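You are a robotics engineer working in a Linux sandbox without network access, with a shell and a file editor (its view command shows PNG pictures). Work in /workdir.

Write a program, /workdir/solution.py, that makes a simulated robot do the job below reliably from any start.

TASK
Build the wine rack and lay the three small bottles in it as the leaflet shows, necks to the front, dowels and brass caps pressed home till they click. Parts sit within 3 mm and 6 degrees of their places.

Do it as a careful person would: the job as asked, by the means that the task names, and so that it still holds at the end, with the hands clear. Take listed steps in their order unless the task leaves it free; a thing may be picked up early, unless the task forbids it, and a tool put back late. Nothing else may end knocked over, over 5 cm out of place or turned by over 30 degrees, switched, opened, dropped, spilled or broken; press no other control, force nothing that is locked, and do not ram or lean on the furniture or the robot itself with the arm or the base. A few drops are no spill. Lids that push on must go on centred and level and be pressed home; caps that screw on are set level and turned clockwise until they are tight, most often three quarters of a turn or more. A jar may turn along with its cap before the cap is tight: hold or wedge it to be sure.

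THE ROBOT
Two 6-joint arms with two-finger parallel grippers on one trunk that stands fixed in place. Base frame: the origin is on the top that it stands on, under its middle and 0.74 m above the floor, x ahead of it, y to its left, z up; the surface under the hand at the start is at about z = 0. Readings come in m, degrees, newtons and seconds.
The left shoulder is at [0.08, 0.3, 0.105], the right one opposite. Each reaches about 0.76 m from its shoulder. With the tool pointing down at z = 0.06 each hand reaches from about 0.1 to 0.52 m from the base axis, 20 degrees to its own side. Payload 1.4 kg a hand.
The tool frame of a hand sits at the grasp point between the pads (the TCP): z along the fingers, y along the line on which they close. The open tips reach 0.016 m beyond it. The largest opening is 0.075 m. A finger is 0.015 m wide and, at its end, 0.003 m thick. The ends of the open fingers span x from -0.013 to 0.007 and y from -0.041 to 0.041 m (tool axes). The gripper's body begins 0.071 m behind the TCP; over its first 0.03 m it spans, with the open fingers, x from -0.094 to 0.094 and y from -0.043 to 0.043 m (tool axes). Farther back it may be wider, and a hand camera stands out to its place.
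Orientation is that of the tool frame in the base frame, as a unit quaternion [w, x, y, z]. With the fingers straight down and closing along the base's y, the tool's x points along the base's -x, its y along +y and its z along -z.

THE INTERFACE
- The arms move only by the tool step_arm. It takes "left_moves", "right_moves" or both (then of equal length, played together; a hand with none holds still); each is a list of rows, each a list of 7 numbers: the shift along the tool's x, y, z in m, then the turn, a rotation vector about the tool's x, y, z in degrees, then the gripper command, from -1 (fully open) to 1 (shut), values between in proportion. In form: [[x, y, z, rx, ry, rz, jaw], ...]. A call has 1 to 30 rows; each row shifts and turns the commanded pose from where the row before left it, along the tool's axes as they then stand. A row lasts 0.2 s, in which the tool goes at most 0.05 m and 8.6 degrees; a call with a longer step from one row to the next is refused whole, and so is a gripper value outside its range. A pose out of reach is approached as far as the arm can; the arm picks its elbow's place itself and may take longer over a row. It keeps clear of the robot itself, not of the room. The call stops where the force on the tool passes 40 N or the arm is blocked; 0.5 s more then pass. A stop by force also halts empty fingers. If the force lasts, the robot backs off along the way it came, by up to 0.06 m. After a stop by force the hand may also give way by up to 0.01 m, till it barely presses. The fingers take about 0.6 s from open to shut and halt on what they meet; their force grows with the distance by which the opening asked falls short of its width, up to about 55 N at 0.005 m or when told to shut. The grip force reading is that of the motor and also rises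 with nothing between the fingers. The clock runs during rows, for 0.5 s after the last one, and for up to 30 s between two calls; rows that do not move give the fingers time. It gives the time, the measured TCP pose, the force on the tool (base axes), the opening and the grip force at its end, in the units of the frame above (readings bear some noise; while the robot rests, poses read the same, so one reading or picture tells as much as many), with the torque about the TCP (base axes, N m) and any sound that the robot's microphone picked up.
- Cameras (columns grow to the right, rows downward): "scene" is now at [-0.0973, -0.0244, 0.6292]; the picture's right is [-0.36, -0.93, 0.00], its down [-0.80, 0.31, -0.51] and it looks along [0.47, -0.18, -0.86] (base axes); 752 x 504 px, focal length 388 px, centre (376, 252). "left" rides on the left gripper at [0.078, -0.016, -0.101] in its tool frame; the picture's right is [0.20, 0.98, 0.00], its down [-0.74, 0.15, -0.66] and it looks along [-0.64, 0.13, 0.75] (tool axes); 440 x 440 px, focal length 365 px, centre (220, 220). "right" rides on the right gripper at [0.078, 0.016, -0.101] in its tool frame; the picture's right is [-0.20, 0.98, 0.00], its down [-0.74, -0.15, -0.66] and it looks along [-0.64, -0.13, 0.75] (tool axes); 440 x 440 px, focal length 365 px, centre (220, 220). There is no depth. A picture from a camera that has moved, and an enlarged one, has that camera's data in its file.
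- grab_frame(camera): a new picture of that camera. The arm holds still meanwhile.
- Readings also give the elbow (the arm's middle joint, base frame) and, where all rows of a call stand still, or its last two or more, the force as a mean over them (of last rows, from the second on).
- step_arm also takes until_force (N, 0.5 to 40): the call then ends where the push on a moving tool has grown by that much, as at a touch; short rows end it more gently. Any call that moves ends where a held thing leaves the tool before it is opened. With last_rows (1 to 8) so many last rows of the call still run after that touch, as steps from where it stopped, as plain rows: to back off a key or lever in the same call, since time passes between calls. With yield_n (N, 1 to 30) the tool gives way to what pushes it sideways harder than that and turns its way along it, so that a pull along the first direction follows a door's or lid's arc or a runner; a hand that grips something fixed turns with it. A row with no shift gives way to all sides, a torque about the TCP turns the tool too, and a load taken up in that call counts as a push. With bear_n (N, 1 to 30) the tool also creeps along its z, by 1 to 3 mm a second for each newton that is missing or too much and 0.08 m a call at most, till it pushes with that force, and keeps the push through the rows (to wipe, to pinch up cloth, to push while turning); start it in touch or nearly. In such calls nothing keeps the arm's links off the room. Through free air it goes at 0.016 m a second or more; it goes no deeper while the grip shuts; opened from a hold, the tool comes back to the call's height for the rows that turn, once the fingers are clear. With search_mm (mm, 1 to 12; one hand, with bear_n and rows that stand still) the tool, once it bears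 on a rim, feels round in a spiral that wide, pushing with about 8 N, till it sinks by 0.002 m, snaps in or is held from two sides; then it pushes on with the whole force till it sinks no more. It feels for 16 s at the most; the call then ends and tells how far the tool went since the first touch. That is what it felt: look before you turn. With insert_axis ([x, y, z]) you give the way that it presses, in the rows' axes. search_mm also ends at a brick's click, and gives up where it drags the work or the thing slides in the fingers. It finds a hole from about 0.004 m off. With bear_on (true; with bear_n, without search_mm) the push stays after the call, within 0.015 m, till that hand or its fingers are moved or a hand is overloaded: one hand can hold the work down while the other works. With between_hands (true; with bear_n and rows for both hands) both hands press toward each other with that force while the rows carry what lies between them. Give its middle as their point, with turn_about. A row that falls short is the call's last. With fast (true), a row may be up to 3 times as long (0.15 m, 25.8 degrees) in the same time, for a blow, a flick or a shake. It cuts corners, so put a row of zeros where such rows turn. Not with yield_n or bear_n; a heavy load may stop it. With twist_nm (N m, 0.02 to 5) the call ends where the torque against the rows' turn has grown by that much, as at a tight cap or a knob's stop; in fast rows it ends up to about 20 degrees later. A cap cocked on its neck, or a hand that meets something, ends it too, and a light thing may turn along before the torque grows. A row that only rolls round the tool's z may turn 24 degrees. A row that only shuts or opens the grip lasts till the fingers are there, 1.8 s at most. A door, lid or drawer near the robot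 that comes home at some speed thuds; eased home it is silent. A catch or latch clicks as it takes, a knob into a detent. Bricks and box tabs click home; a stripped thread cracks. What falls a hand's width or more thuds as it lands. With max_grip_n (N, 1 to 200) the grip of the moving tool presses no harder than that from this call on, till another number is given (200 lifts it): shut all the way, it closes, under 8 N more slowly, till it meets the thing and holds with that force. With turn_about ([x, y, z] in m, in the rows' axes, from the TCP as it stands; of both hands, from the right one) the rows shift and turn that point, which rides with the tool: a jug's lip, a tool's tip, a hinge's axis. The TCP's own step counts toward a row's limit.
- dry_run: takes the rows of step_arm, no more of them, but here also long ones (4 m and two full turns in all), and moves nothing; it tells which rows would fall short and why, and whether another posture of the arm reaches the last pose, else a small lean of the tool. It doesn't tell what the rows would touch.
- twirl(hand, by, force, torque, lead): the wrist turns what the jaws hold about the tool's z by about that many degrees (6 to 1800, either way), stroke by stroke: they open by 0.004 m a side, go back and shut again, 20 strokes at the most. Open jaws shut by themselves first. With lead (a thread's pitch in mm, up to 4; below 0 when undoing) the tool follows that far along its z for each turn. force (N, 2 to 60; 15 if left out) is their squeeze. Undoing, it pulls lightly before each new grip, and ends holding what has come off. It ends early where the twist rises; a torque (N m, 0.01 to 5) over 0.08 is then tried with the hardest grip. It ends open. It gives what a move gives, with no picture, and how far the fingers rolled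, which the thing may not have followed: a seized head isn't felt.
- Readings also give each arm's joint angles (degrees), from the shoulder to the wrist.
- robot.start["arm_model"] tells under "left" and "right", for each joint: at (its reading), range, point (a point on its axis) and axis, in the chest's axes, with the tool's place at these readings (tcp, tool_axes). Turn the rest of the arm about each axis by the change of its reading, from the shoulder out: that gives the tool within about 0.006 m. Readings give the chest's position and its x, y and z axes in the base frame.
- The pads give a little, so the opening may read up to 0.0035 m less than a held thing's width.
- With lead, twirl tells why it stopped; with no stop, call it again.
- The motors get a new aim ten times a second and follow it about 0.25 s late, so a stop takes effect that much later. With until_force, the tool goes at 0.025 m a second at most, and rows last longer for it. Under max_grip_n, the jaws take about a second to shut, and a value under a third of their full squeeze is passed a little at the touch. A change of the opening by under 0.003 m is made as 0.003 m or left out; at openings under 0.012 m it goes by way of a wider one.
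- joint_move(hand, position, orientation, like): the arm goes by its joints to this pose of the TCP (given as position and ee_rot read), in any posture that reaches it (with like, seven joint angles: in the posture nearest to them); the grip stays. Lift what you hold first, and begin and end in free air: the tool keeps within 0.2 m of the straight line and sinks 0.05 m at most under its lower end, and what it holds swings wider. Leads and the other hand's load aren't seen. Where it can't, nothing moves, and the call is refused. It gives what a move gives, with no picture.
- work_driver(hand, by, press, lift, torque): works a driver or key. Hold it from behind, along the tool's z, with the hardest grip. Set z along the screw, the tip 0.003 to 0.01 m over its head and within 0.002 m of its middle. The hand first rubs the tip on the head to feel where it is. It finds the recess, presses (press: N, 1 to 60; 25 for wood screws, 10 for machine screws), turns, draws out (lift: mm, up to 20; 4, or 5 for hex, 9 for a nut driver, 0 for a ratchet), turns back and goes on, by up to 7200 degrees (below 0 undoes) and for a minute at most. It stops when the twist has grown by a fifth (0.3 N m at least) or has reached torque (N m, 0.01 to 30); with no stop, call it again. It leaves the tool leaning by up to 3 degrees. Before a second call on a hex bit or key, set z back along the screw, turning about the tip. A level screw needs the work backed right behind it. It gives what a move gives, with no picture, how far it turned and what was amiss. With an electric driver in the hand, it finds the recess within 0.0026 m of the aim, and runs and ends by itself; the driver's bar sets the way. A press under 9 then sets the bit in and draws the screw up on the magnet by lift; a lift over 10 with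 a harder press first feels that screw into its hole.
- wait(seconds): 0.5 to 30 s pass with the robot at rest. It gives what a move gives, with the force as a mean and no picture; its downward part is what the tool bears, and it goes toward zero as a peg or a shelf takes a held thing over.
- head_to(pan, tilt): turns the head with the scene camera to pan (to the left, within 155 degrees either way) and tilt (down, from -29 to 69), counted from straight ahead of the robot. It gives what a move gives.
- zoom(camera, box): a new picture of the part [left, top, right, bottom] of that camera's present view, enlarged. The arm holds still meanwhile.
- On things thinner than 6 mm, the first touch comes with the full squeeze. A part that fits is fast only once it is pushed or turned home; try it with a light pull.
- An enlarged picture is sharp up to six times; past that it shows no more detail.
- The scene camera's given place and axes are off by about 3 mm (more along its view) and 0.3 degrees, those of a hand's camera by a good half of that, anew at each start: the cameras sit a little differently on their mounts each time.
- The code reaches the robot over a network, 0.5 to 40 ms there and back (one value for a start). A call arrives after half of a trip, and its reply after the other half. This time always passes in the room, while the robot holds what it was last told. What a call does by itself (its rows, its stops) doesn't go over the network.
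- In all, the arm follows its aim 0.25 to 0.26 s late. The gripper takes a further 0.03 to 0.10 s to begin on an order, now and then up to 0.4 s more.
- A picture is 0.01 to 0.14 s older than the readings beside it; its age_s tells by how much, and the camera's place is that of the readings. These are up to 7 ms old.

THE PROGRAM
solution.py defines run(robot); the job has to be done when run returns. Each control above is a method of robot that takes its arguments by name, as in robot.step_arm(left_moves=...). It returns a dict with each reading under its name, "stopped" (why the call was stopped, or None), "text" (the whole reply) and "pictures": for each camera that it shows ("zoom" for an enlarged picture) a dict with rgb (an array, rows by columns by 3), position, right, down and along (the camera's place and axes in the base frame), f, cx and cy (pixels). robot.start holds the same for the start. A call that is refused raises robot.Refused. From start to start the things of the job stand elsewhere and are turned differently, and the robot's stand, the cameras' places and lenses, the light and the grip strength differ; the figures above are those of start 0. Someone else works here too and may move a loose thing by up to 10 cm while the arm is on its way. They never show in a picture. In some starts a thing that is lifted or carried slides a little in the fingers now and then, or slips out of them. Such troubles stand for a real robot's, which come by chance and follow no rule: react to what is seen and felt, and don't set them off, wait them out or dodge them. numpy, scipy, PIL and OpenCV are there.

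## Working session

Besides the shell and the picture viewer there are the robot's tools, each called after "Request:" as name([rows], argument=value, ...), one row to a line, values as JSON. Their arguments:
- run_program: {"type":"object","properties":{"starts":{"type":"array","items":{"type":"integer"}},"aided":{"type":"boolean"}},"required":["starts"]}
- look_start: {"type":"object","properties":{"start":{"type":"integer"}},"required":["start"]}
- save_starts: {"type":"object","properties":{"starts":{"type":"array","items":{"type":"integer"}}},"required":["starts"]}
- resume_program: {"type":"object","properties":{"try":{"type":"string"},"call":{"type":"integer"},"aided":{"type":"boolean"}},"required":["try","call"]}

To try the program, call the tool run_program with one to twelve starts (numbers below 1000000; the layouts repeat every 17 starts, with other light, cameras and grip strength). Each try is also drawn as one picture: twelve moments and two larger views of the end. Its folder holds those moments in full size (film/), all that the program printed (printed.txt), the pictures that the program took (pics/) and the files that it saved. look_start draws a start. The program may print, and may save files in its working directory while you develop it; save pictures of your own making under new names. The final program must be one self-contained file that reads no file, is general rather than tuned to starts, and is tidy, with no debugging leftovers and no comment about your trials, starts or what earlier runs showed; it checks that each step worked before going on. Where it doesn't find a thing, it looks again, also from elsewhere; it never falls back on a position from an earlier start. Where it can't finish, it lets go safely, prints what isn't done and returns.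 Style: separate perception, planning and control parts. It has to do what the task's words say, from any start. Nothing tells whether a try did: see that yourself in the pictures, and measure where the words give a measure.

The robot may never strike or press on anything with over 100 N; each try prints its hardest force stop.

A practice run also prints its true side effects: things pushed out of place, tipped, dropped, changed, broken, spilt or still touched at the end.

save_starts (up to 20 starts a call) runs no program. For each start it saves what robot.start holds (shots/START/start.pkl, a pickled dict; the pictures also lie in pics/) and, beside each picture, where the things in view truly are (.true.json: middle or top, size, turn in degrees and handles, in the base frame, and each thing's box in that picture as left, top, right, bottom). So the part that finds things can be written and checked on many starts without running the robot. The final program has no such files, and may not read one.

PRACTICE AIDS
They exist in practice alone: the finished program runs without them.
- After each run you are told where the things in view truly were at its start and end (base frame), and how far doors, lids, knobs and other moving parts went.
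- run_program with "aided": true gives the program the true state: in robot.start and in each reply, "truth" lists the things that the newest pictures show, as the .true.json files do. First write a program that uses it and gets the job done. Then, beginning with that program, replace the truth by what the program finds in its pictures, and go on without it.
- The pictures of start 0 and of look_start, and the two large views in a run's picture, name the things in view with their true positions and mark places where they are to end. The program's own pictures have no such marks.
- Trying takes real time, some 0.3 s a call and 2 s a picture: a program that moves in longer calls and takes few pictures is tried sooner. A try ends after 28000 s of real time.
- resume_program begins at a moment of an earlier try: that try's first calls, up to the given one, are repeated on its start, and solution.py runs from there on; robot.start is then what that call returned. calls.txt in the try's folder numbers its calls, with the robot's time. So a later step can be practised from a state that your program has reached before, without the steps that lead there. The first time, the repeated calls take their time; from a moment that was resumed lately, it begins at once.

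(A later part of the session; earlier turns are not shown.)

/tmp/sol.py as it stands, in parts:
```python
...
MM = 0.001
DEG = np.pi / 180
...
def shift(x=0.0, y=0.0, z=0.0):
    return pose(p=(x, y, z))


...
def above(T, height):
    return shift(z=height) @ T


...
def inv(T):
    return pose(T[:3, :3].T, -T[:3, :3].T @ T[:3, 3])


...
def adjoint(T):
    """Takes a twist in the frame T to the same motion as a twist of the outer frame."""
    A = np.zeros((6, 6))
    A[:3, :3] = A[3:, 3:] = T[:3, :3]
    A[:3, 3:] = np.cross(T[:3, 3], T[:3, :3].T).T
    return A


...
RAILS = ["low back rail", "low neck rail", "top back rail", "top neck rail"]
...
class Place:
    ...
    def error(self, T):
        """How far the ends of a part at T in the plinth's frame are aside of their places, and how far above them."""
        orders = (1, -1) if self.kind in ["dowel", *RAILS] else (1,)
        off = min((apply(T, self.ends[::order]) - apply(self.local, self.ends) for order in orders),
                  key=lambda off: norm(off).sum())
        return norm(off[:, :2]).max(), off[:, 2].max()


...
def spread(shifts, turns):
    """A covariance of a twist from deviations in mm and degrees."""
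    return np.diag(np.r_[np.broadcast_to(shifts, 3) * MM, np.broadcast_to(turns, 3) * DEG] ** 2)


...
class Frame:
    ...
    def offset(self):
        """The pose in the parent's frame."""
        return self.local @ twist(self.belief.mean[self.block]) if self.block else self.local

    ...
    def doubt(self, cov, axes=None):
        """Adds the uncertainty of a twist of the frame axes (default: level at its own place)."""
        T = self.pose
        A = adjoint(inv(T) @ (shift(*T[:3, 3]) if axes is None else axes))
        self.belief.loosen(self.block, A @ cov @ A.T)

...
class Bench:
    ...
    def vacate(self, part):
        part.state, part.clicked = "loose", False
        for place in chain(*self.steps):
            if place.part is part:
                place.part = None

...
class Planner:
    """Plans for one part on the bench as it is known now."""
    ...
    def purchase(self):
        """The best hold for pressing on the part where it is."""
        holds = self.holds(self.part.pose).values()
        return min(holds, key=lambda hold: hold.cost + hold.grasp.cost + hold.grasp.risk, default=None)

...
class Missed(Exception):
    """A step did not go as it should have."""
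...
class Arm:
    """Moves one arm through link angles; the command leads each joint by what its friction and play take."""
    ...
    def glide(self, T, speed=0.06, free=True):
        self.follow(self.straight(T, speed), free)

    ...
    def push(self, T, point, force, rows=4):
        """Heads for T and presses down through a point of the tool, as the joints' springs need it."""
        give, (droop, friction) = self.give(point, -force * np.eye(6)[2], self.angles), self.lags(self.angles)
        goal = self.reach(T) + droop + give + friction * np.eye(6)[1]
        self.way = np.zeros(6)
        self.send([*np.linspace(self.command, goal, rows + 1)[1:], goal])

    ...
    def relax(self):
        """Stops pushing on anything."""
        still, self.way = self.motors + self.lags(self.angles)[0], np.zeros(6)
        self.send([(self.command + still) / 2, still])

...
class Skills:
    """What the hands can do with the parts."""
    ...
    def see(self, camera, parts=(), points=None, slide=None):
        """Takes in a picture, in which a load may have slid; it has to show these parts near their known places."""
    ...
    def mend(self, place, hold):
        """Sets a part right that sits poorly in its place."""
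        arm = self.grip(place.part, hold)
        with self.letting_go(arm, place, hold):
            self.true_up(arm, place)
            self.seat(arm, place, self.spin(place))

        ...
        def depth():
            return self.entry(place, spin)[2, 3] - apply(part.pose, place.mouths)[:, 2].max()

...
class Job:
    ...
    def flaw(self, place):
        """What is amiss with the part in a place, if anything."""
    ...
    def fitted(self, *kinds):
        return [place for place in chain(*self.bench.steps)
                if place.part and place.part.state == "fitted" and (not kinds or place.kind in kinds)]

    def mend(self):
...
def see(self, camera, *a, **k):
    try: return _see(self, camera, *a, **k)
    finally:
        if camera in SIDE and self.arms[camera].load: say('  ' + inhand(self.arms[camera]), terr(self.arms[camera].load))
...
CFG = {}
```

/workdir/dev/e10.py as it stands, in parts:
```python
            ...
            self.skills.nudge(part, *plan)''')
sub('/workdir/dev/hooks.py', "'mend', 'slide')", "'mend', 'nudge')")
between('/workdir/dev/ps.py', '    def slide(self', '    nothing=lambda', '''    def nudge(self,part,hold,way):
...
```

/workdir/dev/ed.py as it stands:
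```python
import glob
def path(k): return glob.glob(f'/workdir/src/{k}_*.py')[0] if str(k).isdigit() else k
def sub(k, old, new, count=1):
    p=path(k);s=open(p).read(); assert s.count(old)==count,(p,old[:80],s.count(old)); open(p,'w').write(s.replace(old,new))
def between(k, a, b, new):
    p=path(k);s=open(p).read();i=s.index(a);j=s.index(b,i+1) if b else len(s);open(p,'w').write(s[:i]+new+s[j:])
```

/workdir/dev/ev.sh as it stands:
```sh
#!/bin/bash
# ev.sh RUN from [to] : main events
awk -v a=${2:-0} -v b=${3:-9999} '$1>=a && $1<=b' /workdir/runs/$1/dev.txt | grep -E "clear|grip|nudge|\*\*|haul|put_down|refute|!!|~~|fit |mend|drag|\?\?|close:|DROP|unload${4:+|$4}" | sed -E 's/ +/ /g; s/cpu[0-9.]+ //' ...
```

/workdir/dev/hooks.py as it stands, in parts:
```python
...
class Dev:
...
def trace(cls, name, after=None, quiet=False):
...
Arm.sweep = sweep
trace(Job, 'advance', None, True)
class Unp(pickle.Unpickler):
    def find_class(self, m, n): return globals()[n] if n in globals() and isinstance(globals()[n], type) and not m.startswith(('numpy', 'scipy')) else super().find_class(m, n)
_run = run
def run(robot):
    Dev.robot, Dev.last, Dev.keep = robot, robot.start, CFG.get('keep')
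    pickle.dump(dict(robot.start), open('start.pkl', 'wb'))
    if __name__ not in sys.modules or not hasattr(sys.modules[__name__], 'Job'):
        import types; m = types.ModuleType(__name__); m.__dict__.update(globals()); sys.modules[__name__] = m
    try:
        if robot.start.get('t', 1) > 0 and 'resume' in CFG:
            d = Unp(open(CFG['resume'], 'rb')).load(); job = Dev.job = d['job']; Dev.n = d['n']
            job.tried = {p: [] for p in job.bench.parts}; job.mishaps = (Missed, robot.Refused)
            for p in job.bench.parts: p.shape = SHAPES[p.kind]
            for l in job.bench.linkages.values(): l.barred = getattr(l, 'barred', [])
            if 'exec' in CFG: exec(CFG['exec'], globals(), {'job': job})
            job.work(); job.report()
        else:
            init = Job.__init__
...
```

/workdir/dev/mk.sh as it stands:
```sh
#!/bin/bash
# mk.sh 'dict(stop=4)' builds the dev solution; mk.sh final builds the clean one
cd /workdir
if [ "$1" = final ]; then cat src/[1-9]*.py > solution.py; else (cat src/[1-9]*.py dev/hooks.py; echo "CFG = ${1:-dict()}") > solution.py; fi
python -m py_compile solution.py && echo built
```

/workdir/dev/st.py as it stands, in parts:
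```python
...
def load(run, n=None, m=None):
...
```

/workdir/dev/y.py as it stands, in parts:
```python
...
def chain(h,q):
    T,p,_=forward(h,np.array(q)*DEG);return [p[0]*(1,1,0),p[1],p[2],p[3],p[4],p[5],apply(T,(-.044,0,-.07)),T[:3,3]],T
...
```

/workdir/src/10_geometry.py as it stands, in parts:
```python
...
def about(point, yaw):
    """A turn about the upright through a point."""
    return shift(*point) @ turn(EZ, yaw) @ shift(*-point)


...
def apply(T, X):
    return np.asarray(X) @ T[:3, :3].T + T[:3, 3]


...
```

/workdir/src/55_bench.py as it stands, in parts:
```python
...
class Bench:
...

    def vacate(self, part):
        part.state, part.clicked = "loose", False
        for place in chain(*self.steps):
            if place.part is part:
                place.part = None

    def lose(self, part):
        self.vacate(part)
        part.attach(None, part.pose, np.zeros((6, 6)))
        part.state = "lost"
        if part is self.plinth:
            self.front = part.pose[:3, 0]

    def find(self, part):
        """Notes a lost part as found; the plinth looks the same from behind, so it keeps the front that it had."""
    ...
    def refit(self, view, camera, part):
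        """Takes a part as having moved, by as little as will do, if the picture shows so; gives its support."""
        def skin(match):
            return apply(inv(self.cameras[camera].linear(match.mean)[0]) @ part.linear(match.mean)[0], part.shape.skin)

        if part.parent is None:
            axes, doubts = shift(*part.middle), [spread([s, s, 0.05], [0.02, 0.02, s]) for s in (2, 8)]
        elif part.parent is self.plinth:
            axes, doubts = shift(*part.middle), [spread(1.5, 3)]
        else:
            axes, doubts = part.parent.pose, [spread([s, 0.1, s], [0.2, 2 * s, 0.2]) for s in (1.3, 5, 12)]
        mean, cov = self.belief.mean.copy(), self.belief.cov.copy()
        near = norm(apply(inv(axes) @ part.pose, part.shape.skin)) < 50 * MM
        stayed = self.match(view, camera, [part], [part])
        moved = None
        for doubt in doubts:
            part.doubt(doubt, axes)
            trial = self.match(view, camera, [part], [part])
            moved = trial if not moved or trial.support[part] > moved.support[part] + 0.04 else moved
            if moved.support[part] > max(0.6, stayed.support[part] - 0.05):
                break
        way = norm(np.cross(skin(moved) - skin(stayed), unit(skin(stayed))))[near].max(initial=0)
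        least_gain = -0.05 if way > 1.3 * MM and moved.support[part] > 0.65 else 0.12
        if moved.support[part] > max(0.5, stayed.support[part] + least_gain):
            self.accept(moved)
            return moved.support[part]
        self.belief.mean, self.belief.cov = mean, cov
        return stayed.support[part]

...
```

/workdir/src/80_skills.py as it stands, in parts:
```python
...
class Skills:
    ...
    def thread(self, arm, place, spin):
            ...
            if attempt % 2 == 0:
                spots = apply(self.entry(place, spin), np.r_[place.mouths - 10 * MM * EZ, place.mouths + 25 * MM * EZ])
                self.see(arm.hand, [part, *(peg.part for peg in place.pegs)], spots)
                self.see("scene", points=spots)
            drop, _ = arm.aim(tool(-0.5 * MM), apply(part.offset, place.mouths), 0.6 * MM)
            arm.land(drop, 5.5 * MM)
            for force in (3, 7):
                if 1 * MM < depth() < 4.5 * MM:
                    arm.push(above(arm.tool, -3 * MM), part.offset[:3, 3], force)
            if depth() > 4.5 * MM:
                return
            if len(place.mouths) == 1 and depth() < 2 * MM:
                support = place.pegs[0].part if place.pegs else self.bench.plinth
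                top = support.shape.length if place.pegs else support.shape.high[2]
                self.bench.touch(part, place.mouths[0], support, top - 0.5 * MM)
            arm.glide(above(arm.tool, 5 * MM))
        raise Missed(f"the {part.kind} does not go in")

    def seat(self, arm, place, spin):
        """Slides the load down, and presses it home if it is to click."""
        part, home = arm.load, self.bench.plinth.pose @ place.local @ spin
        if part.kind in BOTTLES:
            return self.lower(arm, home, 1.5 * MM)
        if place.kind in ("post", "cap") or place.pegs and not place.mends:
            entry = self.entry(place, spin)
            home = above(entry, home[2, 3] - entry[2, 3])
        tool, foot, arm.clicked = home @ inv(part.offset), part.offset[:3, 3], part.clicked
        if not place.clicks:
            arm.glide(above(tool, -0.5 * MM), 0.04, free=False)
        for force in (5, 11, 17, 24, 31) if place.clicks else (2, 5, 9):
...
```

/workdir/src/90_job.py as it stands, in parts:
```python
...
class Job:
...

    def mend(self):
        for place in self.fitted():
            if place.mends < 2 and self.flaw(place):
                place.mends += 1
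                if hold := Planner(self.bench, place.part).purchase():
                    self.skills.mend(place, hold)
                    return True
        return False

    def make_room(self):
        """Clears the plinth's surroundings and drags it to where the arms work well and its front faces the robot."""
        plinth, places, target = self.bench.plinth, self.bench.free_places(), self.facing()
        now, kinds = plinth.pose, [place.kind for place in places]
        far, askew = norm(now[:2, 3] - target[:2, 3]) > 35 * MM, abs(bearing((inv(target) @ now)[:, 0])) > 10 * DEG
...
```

```bash
cd /workdir/dev; python th.py '03[1345]*' 'low rail' | cut -c1-250; python th.py '03[1345]*' 'top rail' | tail -n +6 | cut -c1-250; grep -n "HOVER" ../src/60_plan.py | head -3
```

```text
dowel 192 [('[L p3 p7]', 110), ('[L p3]', 47), ('[L L p3 p7]', 10), ('[L]', 8), ('[L p3 p7 L p3]', 3), ('[L p3 p7 L]', 2), ('[L L]', 2), ('[L L p3]', 2), ('[L p3 p7 L p3 p7 L p3 p7 L p3]', 1), ('[L p3 L p3 L p3]', 1), ('[L p3 p7 L L p3 p7]', 1), ('[L
low rail 99 [('[L]', 59), ('[L p3]', 22), ('[L p3 p7]', 5), ('[L p3 p7 L]', 2), ('[L L p3]', 2), ('[L L]', 2), ('[L L p3 p7]', 1), ('[L L L L L L L L p3]', 1), ('[L L L p3]', 1), ('[L L L]', 1), ('[L p3 p7 L p3 p7]', 1), ('[L L L L L p3 p7 L L p3 p7 
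post 192 [('[L]', 171), ('[L p3]', 17), ('[L L L L p3 p7 L p3]', 1), ('[L L]', 1), ('[L L L]', 1), ('[L p3 p7]', 1)]
top rail 96 [('[L]', 65), ('[L L]', 12), ('[L p3]', 8), ('[L L L]', 6), ('[L p3 p7]', 2), ('[L p3 p7 L]', 1), ('[L L L L]', 1), ('[L L L p3]', 1)]
cap 192 [('[L]', 180), ('[L p3]', 10), ('[L L]', 2)]
031_start459 289 L:51.4/0.3 L:47.9/-1.2 p3:45.7/-1.3 p7:44.1/-1.7 p2:19.7/1.0 p5:17.3/0.5 p9:15.3/0.1 fit:16.0/-0.1
031_start460 216 L:48.2/-0.2 p3:42.1/-1.4 fit:15.9/0.2
031_start461 277 L:46.6/0.6 p3:36.3/1.5 p2:16.4/-0.0 fit:15.9/0.1
031_start462 186 L:51.1/-0.3 p3:50.8/-0.4 p7:48.3/-0.9 L:44.2/-1.5 fit:16.4/-0.2
031_start463 211 L:49.4/0.0 p3:45.9/-0.1 fit:16.3/-0.1
031_start464 404 L:44.8/0.4 p2:16.7/-0.0 fit:15.9/0.3
031_start465 198 L:47.6/-1.0 p3:44.4/-1.5 fit:16.0/0.0
031_start465 289 L:45.4/-0.7 p2:16.3/0.1 fit:16.1/-0.1
031_start468 265 L:51.4/0.2 L:51.5/-0.4 L:51.1/0.0 L:48.9/-1.2 L:51.5/-0.4 L:51.0/-0.0 L:51.1/-0.5 L:48.4/0.2 p3:43.3/-0.0 p2:18.4/-0.2 p5:17.5/-0.3 p9:16.2/-0.4 fit:16.1/-0.6
031_start470 239 L:43.7/0.6 p2:16.2/0.1 fit:16.0/0.1
033_start505 270 L:45.8/-1.2 p3:43.3/-1.6 fit:16.1/-0.2
033_start506 211 L:47.8/-1.2 p3:45.2/-1.5 p7:38.6/-2.4 fit:15.6/0.2
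033_start506 273 L:53.2/-0.2 L:50.5/0.3 L:49.9/0.0 p3:38.1/0.8 fit:15.9/0.0
033_start507 286 L:47.1/-1.1 p3:43.3/-1.5 fit:15.8/0.0
033_start507 379 L:49.6/0.1 p3:49.1/0.2 p7:43.8/0.7 p2:22.4/-0.6 p5:19.9/-0.5 p9:15.2/0.0 fit:15.9/0.2
033_start510 263 L:45.0/0.8 p2:16.5/-0.1 fit:16.5/0.2
033_start511 278 L:47.2/-0.8 p3:43.9/-1.4 fit:16.0/-0.2
033_start512 212 L:50.4/-0.1 p3:46.4/-1.0 p7:39.3/-1.9 fit:15.6/-0.1
033_start513 182 L:51.7/-0.1 L:51.9/-0.0 L:44.8/-1.6 fit:15.8/0.2
033_start523 210 L:47.3/-1.4 p3:43.2/-1.8 fit:15.5/0.1
033_start540 199 L:49.9/-0.3 p3:46.4/-0.9 p7:38.5/-2.1 fit:15.4/0.2
033_start540 259 L:46.6/0.6 p3:37.0/1.6 fit:15.8/0.0
034_start550 229 L:46.0/-1.1 p3:41.9/-1.8 fit:15.6/0.3
034_start550 317 L:51.1/-0.4 L:45.9/-1.1 p3:43.6/-1.4 fit:16.2/-0.3
034_start552 264 L:48.2/-1.0 p3:45.4/-1.3 p7:38.1/-2.3 fit:16.3/-0.1
034_start552 323 L:47.6/0.6 p3:39.3/1.2 p2:16.7/-0.0 fit:16.2/0.1
034_start553 156 L:50.7/-0.4 L:43.4/-1.9 fit:15.8/0.2
034_start556 290 L:46.2/-1.4 p3:42.9/-1.7 fit:15.8/-0.1
034_start556 351 L:45.9/-1.3 p3:43.3/-1.7 fit:15.7/-0.1
034_start558 298 L:50.6/-0.9 L:45.6/-1.1 fit:15.6/0.1
034_start560 251 L:47.6/-0.2 p3:44.2/-0.5 fit:15.5/0.1
035_start562 288 L:50.6/-0.4 L:45.7/-1.5 p3:42.9/-1.8 fit:16.2/-0.2
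035_start563 288 L:45.5/0.8 p2:15.8/0.1 fit:15.8/0.2
035_start564 187 L:49.4/-0.9 p3:44.4/-1.8 fit:16.3/-0.1
035_start565 193 L:46.9/-0.4 p3:41.9/-0.6 p2:17.2/-0.1 fit:17.1/-0.6
035_start566 382 L:47.5/0.5 p3:40.0/1.2 fit:15.6/0.2
035_start567 199 L:49.0/-0.6 p3:48.7/-0.7 p7:45.7/-1.5 L:47.5/-1.0 p3:46.0/-1.3 p7:44.1/-1.7 p2:30.8/1.3 p5:30.0/1.1 p9:28.3/0.7 fit:31.7/0.1
035_start567 353 L:50.7/-0.2 L:50.6/-0.4 L:50.2/-0.7 L:50.8/-1.1 L:49.7/0.3 p3:49.7/0.3 p7:49.2/0.4 L:50.8/-0.8 L:49.6/-0.2 p3:49.5/-0.2 p7:48.0/-0.3 L:48.7/-0.9 p3:48.6/-0.9 p7:48.0/-1.0 FAIL:0.0/0.0
035_start567 467 L:52.6/-0.5 L:51.8/-0.4 L:51.8/-0.6 L:51.6/-0.8 L:51.5/-0.7 L:51.7/-0.8 L:51.5/-0.6 L:51.5/-0.5 FAIL:0.0/0.0
035_start567 570 L:46.6/-1.3 p3:44.0/-1.6 p2:16.8/-0.1 fit:16.7/-0.6
035_start567 625 L:47.1/-0.8 p3:43.6/-1.3 p2:16.5/0.3 fit:16.1/-0.3
035_start569 318 L:42.8/0.8 p2:16.3/-0.0 fit:15.8/0.2
035_start570 177 L:48.9/-1.2 p3:48.7/-1.2 p7:46.7/-1.7 L:44.7/-1.6 p2:18.1/-0.1 p5:18.1/-0.1 p9:18.1/-0.1 fit:18.0/-1.1
035_start573 204 L:45.6/-1.7 p3:43.5/-1.8 fit:15.9/0.0
035_start574 318 L:48.5/-0.4 p3:43.6/-1.1 fit:16.0/-0.4
035_start574 382 L:47.5/0.7 p3:37.0/1.7 fit:15.9/0.1
031_start459 502 L:117.3/-0.7 L:109.5/1.4 p2:85.7/0.1 fit:85.4/-0.0
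031_start460 500 L:117.7/-0.1 p3:116.4/-0.3 p7:107.8/-0.9 p2:88.6/0.8 p5:85.8/0.4 fit:86.3/-0.2
031_start460 529 L:118.6/-0.1 L:119.3/-0.4 L:106.9/1.6 fit:86.3/0.0
031_start462 429 L:117.1/-0.9 L:119.4/-0.2 L:110.9/0.9 fit:86.1/0.1
031_start462 475 L:118.7/-0.0 L:118.6/-0.0 L:112.5/1.3 fit:86.0/0.1
031_start463 381 L:114.8/0.6 p3:110.5/0.5 p2:86.3/0.3 fit:86.6/-0.5
031_start463 409 L:114.9/-0.0 p3:112.5/-0.2 fit:86.3/0.1
031_start465 515 L:113.5/1.4 p3:100.6/2.9 fit:86.0/0.1
031_start466 464 L:115.1/2.2 L:109.8/1.1 fit:86.0/0.1
031_start467 469 L:118.6/-0.1 L:112.1/0.9 fit:85.9/0.1
031_start468 496 L:114.3/0.8 p3:109.8/0.2 fit:86.3/-0.3
031_start468 525 L:119.0/-0.4 L:111.1/1.1 fit:86.2/0.1
031_start470 439 L:118.7/-0.2 L:109.0/1.4 fit:86.1/0.1
033_start505 465 L:118.3/0.0 p3:117.5/0.1 p7:116.5/0.2 L:111.9/1.0 fit:85.9/-0.0
033_start507 587 L:119.5/0.2 L:111.7/1.0 p2:86.4/0.0 fit:86.5/0.2
033_start508 434 L:118.7/-0.5 L:112.6/1.1 fit:86.3/0.2
033_start510 472 L:109.5/1.0 p2:86.6/0.1 fit:85.8/0.0
033_start512 481 L:107.3/1.5 p2:85.9/0.1 fit:85.8/-0.0
033_start513 454 L:107.8/1.3 p2:86.6/-0.0 fit:85.9/0.2
033_start514 387 L:113.8/0.5 p3:108.3/0.4 fit:86.2/-0.4
033_start514 415 L:114.2/0.5 p3:110.8/0.2 fit:86.1/0.0
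033_start523 531 L:118.2/0.2 L:108.9/1.0 fit:86.0/0.2
034_start549 606 L:118.9/-0.0 L:111.1/0.8 fit:86.2/0.2
034_start549 646 L:117.1/1.3 L:119.1/0.1 L:108.0/1.8 p2:85.7/-0.0 fit:85.6/-0.1
034_start552 529 L:107.1/1.2 p2:86.0/-0.2 fit:86.4/0.1
034_start553 409 L:117.3/-0.2 p3:114.3/-0.5 p7:109.4/-0.0 p2:106.3/-2.1 p5:104.9/-2.0 p9:103.9/-1.8 fit:107.5/-3.1
034_start556 539 L:114.4/0.5 p3:100.4/2.4 fit:86.2/-0.1
034_start560 474 L:119.1/-0.1 L:107.7/1.0 fit:86.0/-0.1
034_start561 538 L:119.0/0.0 L:118.0/-0.8 L:119.7/0.0 L:106.0/1.6 p2:86.2/0.1 fit:85.9/0.1
035_start562 503 L:112.8/-0.1 p2:86.1/0.0 fit:86.2/-0.3
035_start563 465 L:106.0/0.7 p2:84.9/-0.0 fit:86.0/-0.1
035_start563 489 L:111.6/0.8 p2:86.1/-0.1 fit:86.3/0.1
035_start566 548 L:119.1/0.0 L:119.2/0.1 L:111.5/1.6 fit:85.9/0.1
035_start566 596 L:117.3/0.8 L:111.5/0.8 fit:85.9/-0.0
035_start568 441 L:118.4/0.2 L:113.3/0.3 fit:85.7/0.0
035_start568 470 L:119.2/0.1 L:119.6/-0.2 L:114.7/1.0 p3:103.4/2.3 fit:86.1/0.2
035_start573 417 L:109.5/-0.7 p2:86.6/0.1 fit:86.1/-0.2
035_start574 551 L:113.0/0.0 p2:86.0/-0.0 fit:86.6/-0.3
035_start574 575 L:118.8/0.4 L:118.9/0.3 L:106.2/1.5 fit:86.2/0.2
035_start590 473 L:113.4/1.4 p3:104.8/2.7 fit:85.9/0.0
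11:HOVER = 45 * MM
107:        self.hover = HOVER if width else 0.4 * HOVER
```

```bash
cd /workdir/dev; cat > /tmp/e1.py <<'EOF'
from ed import *
sub(55, '''        if part.parent is None:
            axes, doubts = shift(*part.middle), [spread([s, s, 0.05], [0.02, 0.02, s]) for s in (2, 8)]
        elif part.parent is self.plinth:
            axes, doubts = shift(*part.middle), [spread(1.5, 3)]
        else:
            axes, doubts = part.parent.pose, [spread([s, 0.1, s], [0.2, 2 * s, 0.2]) for s in (1.3, 5, 12)]
''', '''        if part.parent is None:
            axes, guesses = shift(*part.middle), [(0, spread([s, s, 0.05], [0.02, 0.02, s])) for s in (2, 8)]
        elif part.parent is self.plinth:
            axes, guesses = shift(*part.middle), [(0, spread(1.5, 3))]
        else:
            slides = [(0, 1.3), (0, 5), (0, 13)] + [(10 * DEG, 2.5), (-10 * DEG, 2.5)] * (part.kind in RAILS)
            axes, guesses = part.parent.pose, [(swing, spread([s, 0.1, s], [0.2, 2 * s, 0.2])) for swing, s in slides]
''')
sub(55, '''        for doubt in doubts:
            part.doubt(doubt, axes)
''', '''        for swing, doubt in guesses:
            self.belief.mean, self.belief.cov = mean.copy(), cov.copy()
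            self.belief.mean[part.block] += swing * adjoint(inv(part.pose) @ axes)[:, 4]
            part.doubt(doubt, axes)
''')
sub(55, '''    def vacate(self, part):
        part.state, part.clicked = "loose", False
        for place in chain(*self.steps):
            if place.part is part:
                place.part = None
''', '''    def vacate(self, part):
        part.state, part.clicked = "loose", False
        for place in chain(*self.steps):
            if place.part is part:
                place.part, place.mends = None, 0
                self.bare(place)

    def bare(self, place):
        """Notes that the pegs of an empty place may have been pushed askew, and can be set right again."""
        for peg in place.pegs:
            if peg.part:
                peg.part.state, peg.mends = "fitted", 0
                peg.part.doubt(spread(0.2, 2.5))
''')
sub(80, '''                    arm.push(above(arm.tool, -3 * MM), part.offset[:3, 3], force)
            if depth() > 4.5 * MM:
''', '''                    arm.push(above(arm.tool, -3 * MM), part.offset[:3, 3], force)
                    self.recheck(arm)
            if depth() > 4.5 * MM:
''')
sub(80, '''            arm.glide(above(arm.tool, 5 * MM))
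        raise Missed(f"the {part.kind} does not go in")
''', '''            arm.glide(above(arm.tool, 5 * MM))
            for peg in place.pegs:
                peg.part.doubt(spread(0.05, 0.7))
            self.recheck(arm)
        self.bench.bare(place)
        raise Missed(f"the {part.kind} does not go in")

    def recheck(self, arm):
        """Looks whether a rail has turned in the fingers, as it does when only one of its ends is borne."""
        if arm.load.kind in RAILS:
            arm.relax()
            arm.load.doubt(spread([0.7, 0.1, 0.7], [0.2, 2, 0.2]), arm.tool)
            self.see(arm.hand)
''')
sub(90, '''    def mend(self):
        for place in self.fitted():
            if place.mends < 2 and self.flaw(place):
                place.mends += 1
                if hold := Planner(self.bench, place.part).purchase():
                    self.skills.mend(place, hold)
                    return True
        return False
''', '''    def mend(self):
        """Sets right a part that sits poorly; one that stays far too high is to be lifted off and fitted anew."""
        for place in self.fitted():
            if place.mends < 2 and self.flaw(place):
                place.mends += 1
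                if hold := Planner(self.bench, place.part).purchase():
                    self.skills.mend(place, hold)
                    return True
            elif place.error(inv(self.bench.plinth.pose) @ place.part.pose)[1] > 9 * MM:
                self.bench.vacate(place.part)
                return True
        return False
''')
EOF
cp /tmp/e1.py e_tmp.py; python e_tmp.py; rm e_tmp.py; cd ..; awk 'length>120' src/*; grep -n "vacate\|\.lose(" src/*
```

```text
src/55_bench.py:56:    def vacate(self, part):
src/55_bench.py:71:        self.vacate(part)
src/55_bench.py:88:            self.lose(part)
src/55_bench.py:324:                    self.lose(part)
src/80_skills.py:40:            self.bench.lose(part)
src/80_skills.py:100:        self.bench.lose(part)
src/80_skills.py:124:        self.bench.vacate(part)
src/80_skills.py:190:        self.bench.lose(part)
src/90_job.py:133:                self.bench.vacate(place.part)
```

```bash
cd /workdir; dev/mk.sh "dict(resume='/workdir/runs/035_start567/state180.pkl', stop=7)"; sed -n 178,183p runs/035_start567/calls.txt | cut -c1-150
```

```text
built
178 246.8 s step_arm
179 248.9 s step_arm
180 248.9 s grab_frame
181 250.3 s joint_move
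182 255.2 s step_arm
183 256.1 s joint_move
```

Request:
resume_program(try="035_start567", call=180)

```text
start 567: the program ran to its end; ended at 410 s after 138 calls; force stops 0; side effects: none; picture: runs/036_start567/film.png
truly, at the start (base frame, m): limestone plinth middle [0.199, -0.111, 0.008], turned 10.0 degrees; rack post middle [0.263, 0.218, 0.051], turned -90.0 degrees; rack post middle [0.257, 0.163, 0.051], turned -67.0 degrees; rack post middle [0.263, 0.094, 0.051], turned -90.0 degrees; rack post middle [0.263, 0.032, 0.051], turned -90.0 degrees; two bottle back rail middle [0.313, 0.125, 0.019], turned -90.0 degrees; two bottle neck rail middle [0.361, 0.125, 0.025], turned -90.0 degrees; one bottle back rail middle [0.409, 0.125, 0.019], turned -90.0 degrees; one bottle neck rail middle [0.457, 0.125, 0.025], turned -90.0 degrees; small merlot bottle middle [0.375, -0.425, 0.043], turned -90.0 degrees; small rose bottle middle [0.375, -0.505, 0.043], turned -90.0 degrees; small chardonnay bottle middle [0.375, -0.345, 0.043], turned -90.0 degrees; beech dowel middle [0.212, 0.218, 0.035], turned -90.0 degrees; brass post cap middle [0.223, -0.332, 0.02], turned -90.0 degrees; beech dowel middle [0.212, 0.156, 0.035], turned -90.0 degrees; beech dowel middle [0.212, 0.094, 0.035], turned -90.0 degrees
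truly, at the end (base frame, m): limestone plinth middle [0.294, -0.15, 0.008], turned 89.0 degrees; rack post middle [0.263, 0.219, 0.051], turned -90.0 degrees; rack post middle [0.257, 0.164, 0.051], turned -67.0 degrees; rack post middle [0.263, 0.095, 0.051], turned -90.0 degrees; rack post middle [0.263, 0.033, 0.051], turned -90.0 degrees; two bottle back rail middle [0.355, -0.151, 0.026], turned -90.0 degrees; two bottle neck rail middle [0.234, -0.15, 0.032], turned -91.0 degrees; one bottle back rail middle [0.409, 0.125, 0.019], turned -90.0 degrees; one bottle neck rail middle [0.457, 0.125, 0.025], turned -90.0 degrees; small merlot bottle middle [0.375, -0.425, 0.043], turned -90.0 degrees; small rose bottle middle [0.295, -0.114, 0.05], turned -90.0 degrees; small chardonnay bottle middle [0.375, -0.345, 0.043], turned -90.0 degrees; beech dowel middle [0.354, -0.246, 0.028], turned -64.0 degrees; brass post cap middle [0.223, -0.332, 0.02], turned -90.0 degrees; beech dowel middle [0.233, -0.245, 0.028], turned -3.0 degrees; brass post cap middle [0.223, -0.394, 0.02], turned -90.0 degrees
done 7 troubles 0 t 410.4 cpu 12 MB 182
```

```bash
cd /workdir; dev/ev.sh 036_start567 180 460 "land:|push:|thread|advance|seat:|aim:|inhand" | cut -c1-170 | head -90
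```

```text
180 0s == advance 4 cpu 1 
180 0s grip low_back[314 123 19] hold(right lean 10 x 0 z 19 slack 9 cost 3.3 head 90 roll 0)
194 271s close: F [-1.4 -4.2 2.1] gap 23.4 tool [314.6 122.8 27.1]
196 273s inhand [-0.5 -0.4 18.2] lean 8.9 roll -0.0 
196 273s fit right place(low back rail 0 60)
199 278s ~~ refit low_back held 0.82 [-0.7 0. -1.1] [-0.2 1.2 -0. ]
199 278s inhand [-0.3 -0.2 19.4] lean 10.0 roll 0.3 
199 278s thread right place(low back rail 0 60) 
201 280s inhand [-0.4 -0.2 19.5] lean 9.9 roll 0.3 
205 283s aim: off 1.4 F [1.8 2.9 0.3] gap 23.4 low_back at [-1.1 60.1 58. ] ax [-0.2 0.5] yaw -0.1 
206 285s land: F [0. 2.1 4.3] gap 23.4 low_back at [-0.4 60. 47.3] ax [-1.6 -0.3] yaw 0.1 
207 286s push: 3 F [-0.6 0.2 2. ] gap 23.4 low_back at [ 0.3 60.5 45.4] ax [-1.9 -0.6] yaw 0.1 
209 287s inhand [-0.5 -0.2 19.7] lean 9.8 roll 0.3 
210 289s push: 7 F [1. 0.5 3.2] gap 23.4 low_back at [ 0.7 61.2 40.4] ax [-2.3 -1.3] yaw -0.1 
212 290s inhand [-0.6 -0.2 19.9] lean 9.7 roll 0.4 
213 292s seat: F [6.1 0.8 1.2] gap 23.4 low_back at [-0.3 59.9 16.7] ax [0.1 0.1] yaw 0.1 
217 296s == advance 5 cpu 3 
217 296s drag place(low back rail 0 60) hold(right lean 0 x 0 z 18 slack 9 cost 0.1 head -13 roll 0) 
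217 296s grip low_back[ 274 -196 26] hold(right lean 0 x 0 z 18 slack 9 cost 0.1 head -13 roll 0)
223 303s close: F [ 0. -2. 4.2] gap 23.4 tool [ 274.1 -195.7 34.6]
224 306s haul: miss [-0. 1.6 -0.4] 0.2deg F [-9.3 1.6 -2.1] gap 23.8 low_back at [-36.8 69.5 16.6] ax [-0.2 -1. ] yaw 23.6 
227 310s haul: miss [ 1.4 -0.7 -0.8] 0.2deg F [-6.6 -3.9 -1.6] gap 23.8 low_back at [-22.4 53. 17.4] ax [-0.5 -0.9] yaw 24.5 
230 314s haul: miss [ 1.4 1.1 -0.1] 0.6deg F [-6.6 -4.5 -1.8] gap 23.8 low_back at [-22.4 55.8 17.5] ax [-0.6 -0.5] yaw 24.5 
233 318s haul: miss [ 1.6 -1.6 -0.4] 0.2deg F [-7.4 -5.6 -1.3] gap 23.8 low_back at [-25.9 53.4 18. ] ax [-0.8 0. ] yaw 24.8 
236 321s haul: miss [0.3 0.7 0.1] 0.2deg F [-5.1 -3.6 -1.5] gap 23.8 low_back at [-9.3 61.5 18.3] ax [-0.8 0.4] yaw 11.6 
239 322s ~~ refit low_back fitted 0.83 [0. 0. 0.] [0. 0. 0.]
239 322s inhand [ 0.1 -0.3 18.5] lean -0.4 roll -0.2 
243 325s ~~ refit low_back fitted 0.82 [0. 0. 0.] [0. 0. 0.]
243 325s inhand [ 0.1 -0.2 18.5] lean -0.5 roll -0.2 
248 330s == advance 5 cpu 6 
248 330s ?? flaw is not fully down low_back at [ 0.5 59.7 19.1] ax [ 1.2 -0.2] yaw -0.0 
248 330s mend place(low back rail 0 60) hold(right lean 10 x 0 z 19 slack 9 cost 0.3 head 89 roll 0)
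248 330s grip low_back[ 355 -155 29] hold(right lean 10 x 0 z 19 slack 9 cost 0.3 head 89 roll 0)
254 337s close: F [ 2.3 -0.7 4.4] gap 23.4 tool [ 355.1 -155.2 35.6]
255 337s ~~ refit low_back fitted 0.56 [0. 0. 0.] [0. 0. 0.]
255 337s inhand [-0.8 -0.5 17.1] lean 11.9 roll -0.2 
258 340s ~~ refit low_back fitted 0.78 [ 0.1 2.5 -2.6] [-0.1 -1.4 -0.2]
258 340s inhand [-2.8 -0.4 19.7] lean 10.5 roll -0.0 
259 341s seat: F [-6. -5.1 -3. ] gap 23.4 low_back at [-1. 60.2 16.6] ax [0.3 0.1] yaw 0.3 
263 345s == advance 5 cpu 7 
263 345s grip low_neck[362 123 25] hold(right lean 20 x 0 z 19 slack 9 cost 1.4 head 90 roll 0)
273 357s close: F [5.1 9.4 0.4] gap 23.4 tool [362.9 123.6 29.1]
275 359s inhand [-0.5 -0. 19.3] lean 19.8 roll -0.1 
275 359s fit right place(low neck rail 0 -60)
278 364s ~~ refit low_neck held 0.73 [ 0. 0. -2.5] [ 0.1 -1.5 -0.1]
278 364s inhand [-0. 0. 21.8] lean 18.3 roll -0.2 
278 364s thread right place(low neck rail 0 -60) 
280 365s inhand [-0.1 0. 21.8] lean 18.3 roll -0.2 
286 370s aim: off 1.4 F [ 2.4 -2. 1.8] gap 23.4 low_neck at [ -1.1 -59.8 58.7] ax [0.3 0.7] yaw -0.0 
287 372s land: F [ 0.7 -1.9 2.7] gap 23.4 low_neck at [ -1.5 -59.3 48.1] ax [-0.8 1.9] yaw -0.0 
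288 374s push: 3 F [0. 0.4 1. ] gap 23.4 low_neck at [ -0.5 -60.3 44. ] ax [-1.4 2.5] yaw -0.1 
290 375s inhand [ 0.2 0. 21.4] lean 18.5 roll -0.2 
291 377s seat: F [5.3 2.6 2.8] gap 23.4 low_neck at [ -0.9 -59.6 16.8] ax [0.2 0.1] yaw -0.2 
295 381s == advance 6 cpu 10 
295 381s grip rose[ 375 -509 43] hold(right lean -78 x 7 z 72 slack 9 cost 0.3 head 0 roll 0)
303 393s close: F [ 3.2 -0.3 6.5] gap 51.5 tool [ 400.6 -508.8 50.6]
305 395s inhand [ 8.8 -0.1 70. ] lean -77.7 roll -0.1 
305 395s fit right place(rose -37 95)
308 400s inhand [ 8.9 -0.1 69.9] lean -77.6 roll -0.1 
310 402s inhand [ 8.9 -0.1 70. ] lean -77.6 roll -0.1 
312 404s aim: off 0.8 F [ 0.7 -1.4 1.2] gap 51.2 rose at [-37.8 95.2 56.1] ax [ 0. -0.2] 
314 406s seat: F [-0.5 0.4 3.1] gap 51.2 rose at [-36.2 94.5 50.1] ax [-0.1 0.1] 
318 410s == advance 7 cpu 12 
```

```bash
cd /workdir/dev; cat > e_tmp.py <<'EOF'
from ed import *
sub('/workdir/dev/hooks.py', "trace(Job, 'advance', None, True)\n", '''trace(Job, 'advance', None, True)
Dev.lands, Dev.fresh = {}, False
_entry, _land, _glide = Skills.entry, Arm.land, Arm.glide
def entry(self, place, spin):
    """skew test: the first landings of a rail are aimed so that one end comes down on top of its peg"""
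    T = _entry(self, place, spin)
    if CFG.get('skew') and place.kind in RAILS and Dev.lands.get(place.kind, 0) - Dev.fresh < CFG['skew']:
        rng = np.random.default_rng([RAILS.index(place.kind), int(abs(Dev.robot.start['pictures']['scene']['position'][1]) * 1e7)])
        T = above(about(apply(T, place.mouths[rng.integers(2)]), rng.choice([-1, 1]) * rng.uniform(0.8, 1.3) * DEG) @ T, rng.uniform(1, 3) * MM)
    return T
def land(self, *a):
    Dev.lands[self.load.kind] = Dev.lands.get(self.load.kind, 0) + 1; Dev.fresh = True
    return _land(self, *a)
def glide(self, *a, **k):
    Dev.fresh = False
    return _glide(self, *a, **k)
Skills.entry, Arm.land, Arm.glide = entry, land, glide
''')
EOF
python e_tmp.py; rm e_tmp.py; cd ..; grep -n "^def about" -A3 src/10_geometry.py; dev/mk.sh "dict(skew=2)"
```

```text
40:def about(point, yaw):
41-    """A turn about the upright through a point."""
42-    return shift(*point) @ turn(EZ, yaw) @ shift(*-point)
43-
built
```

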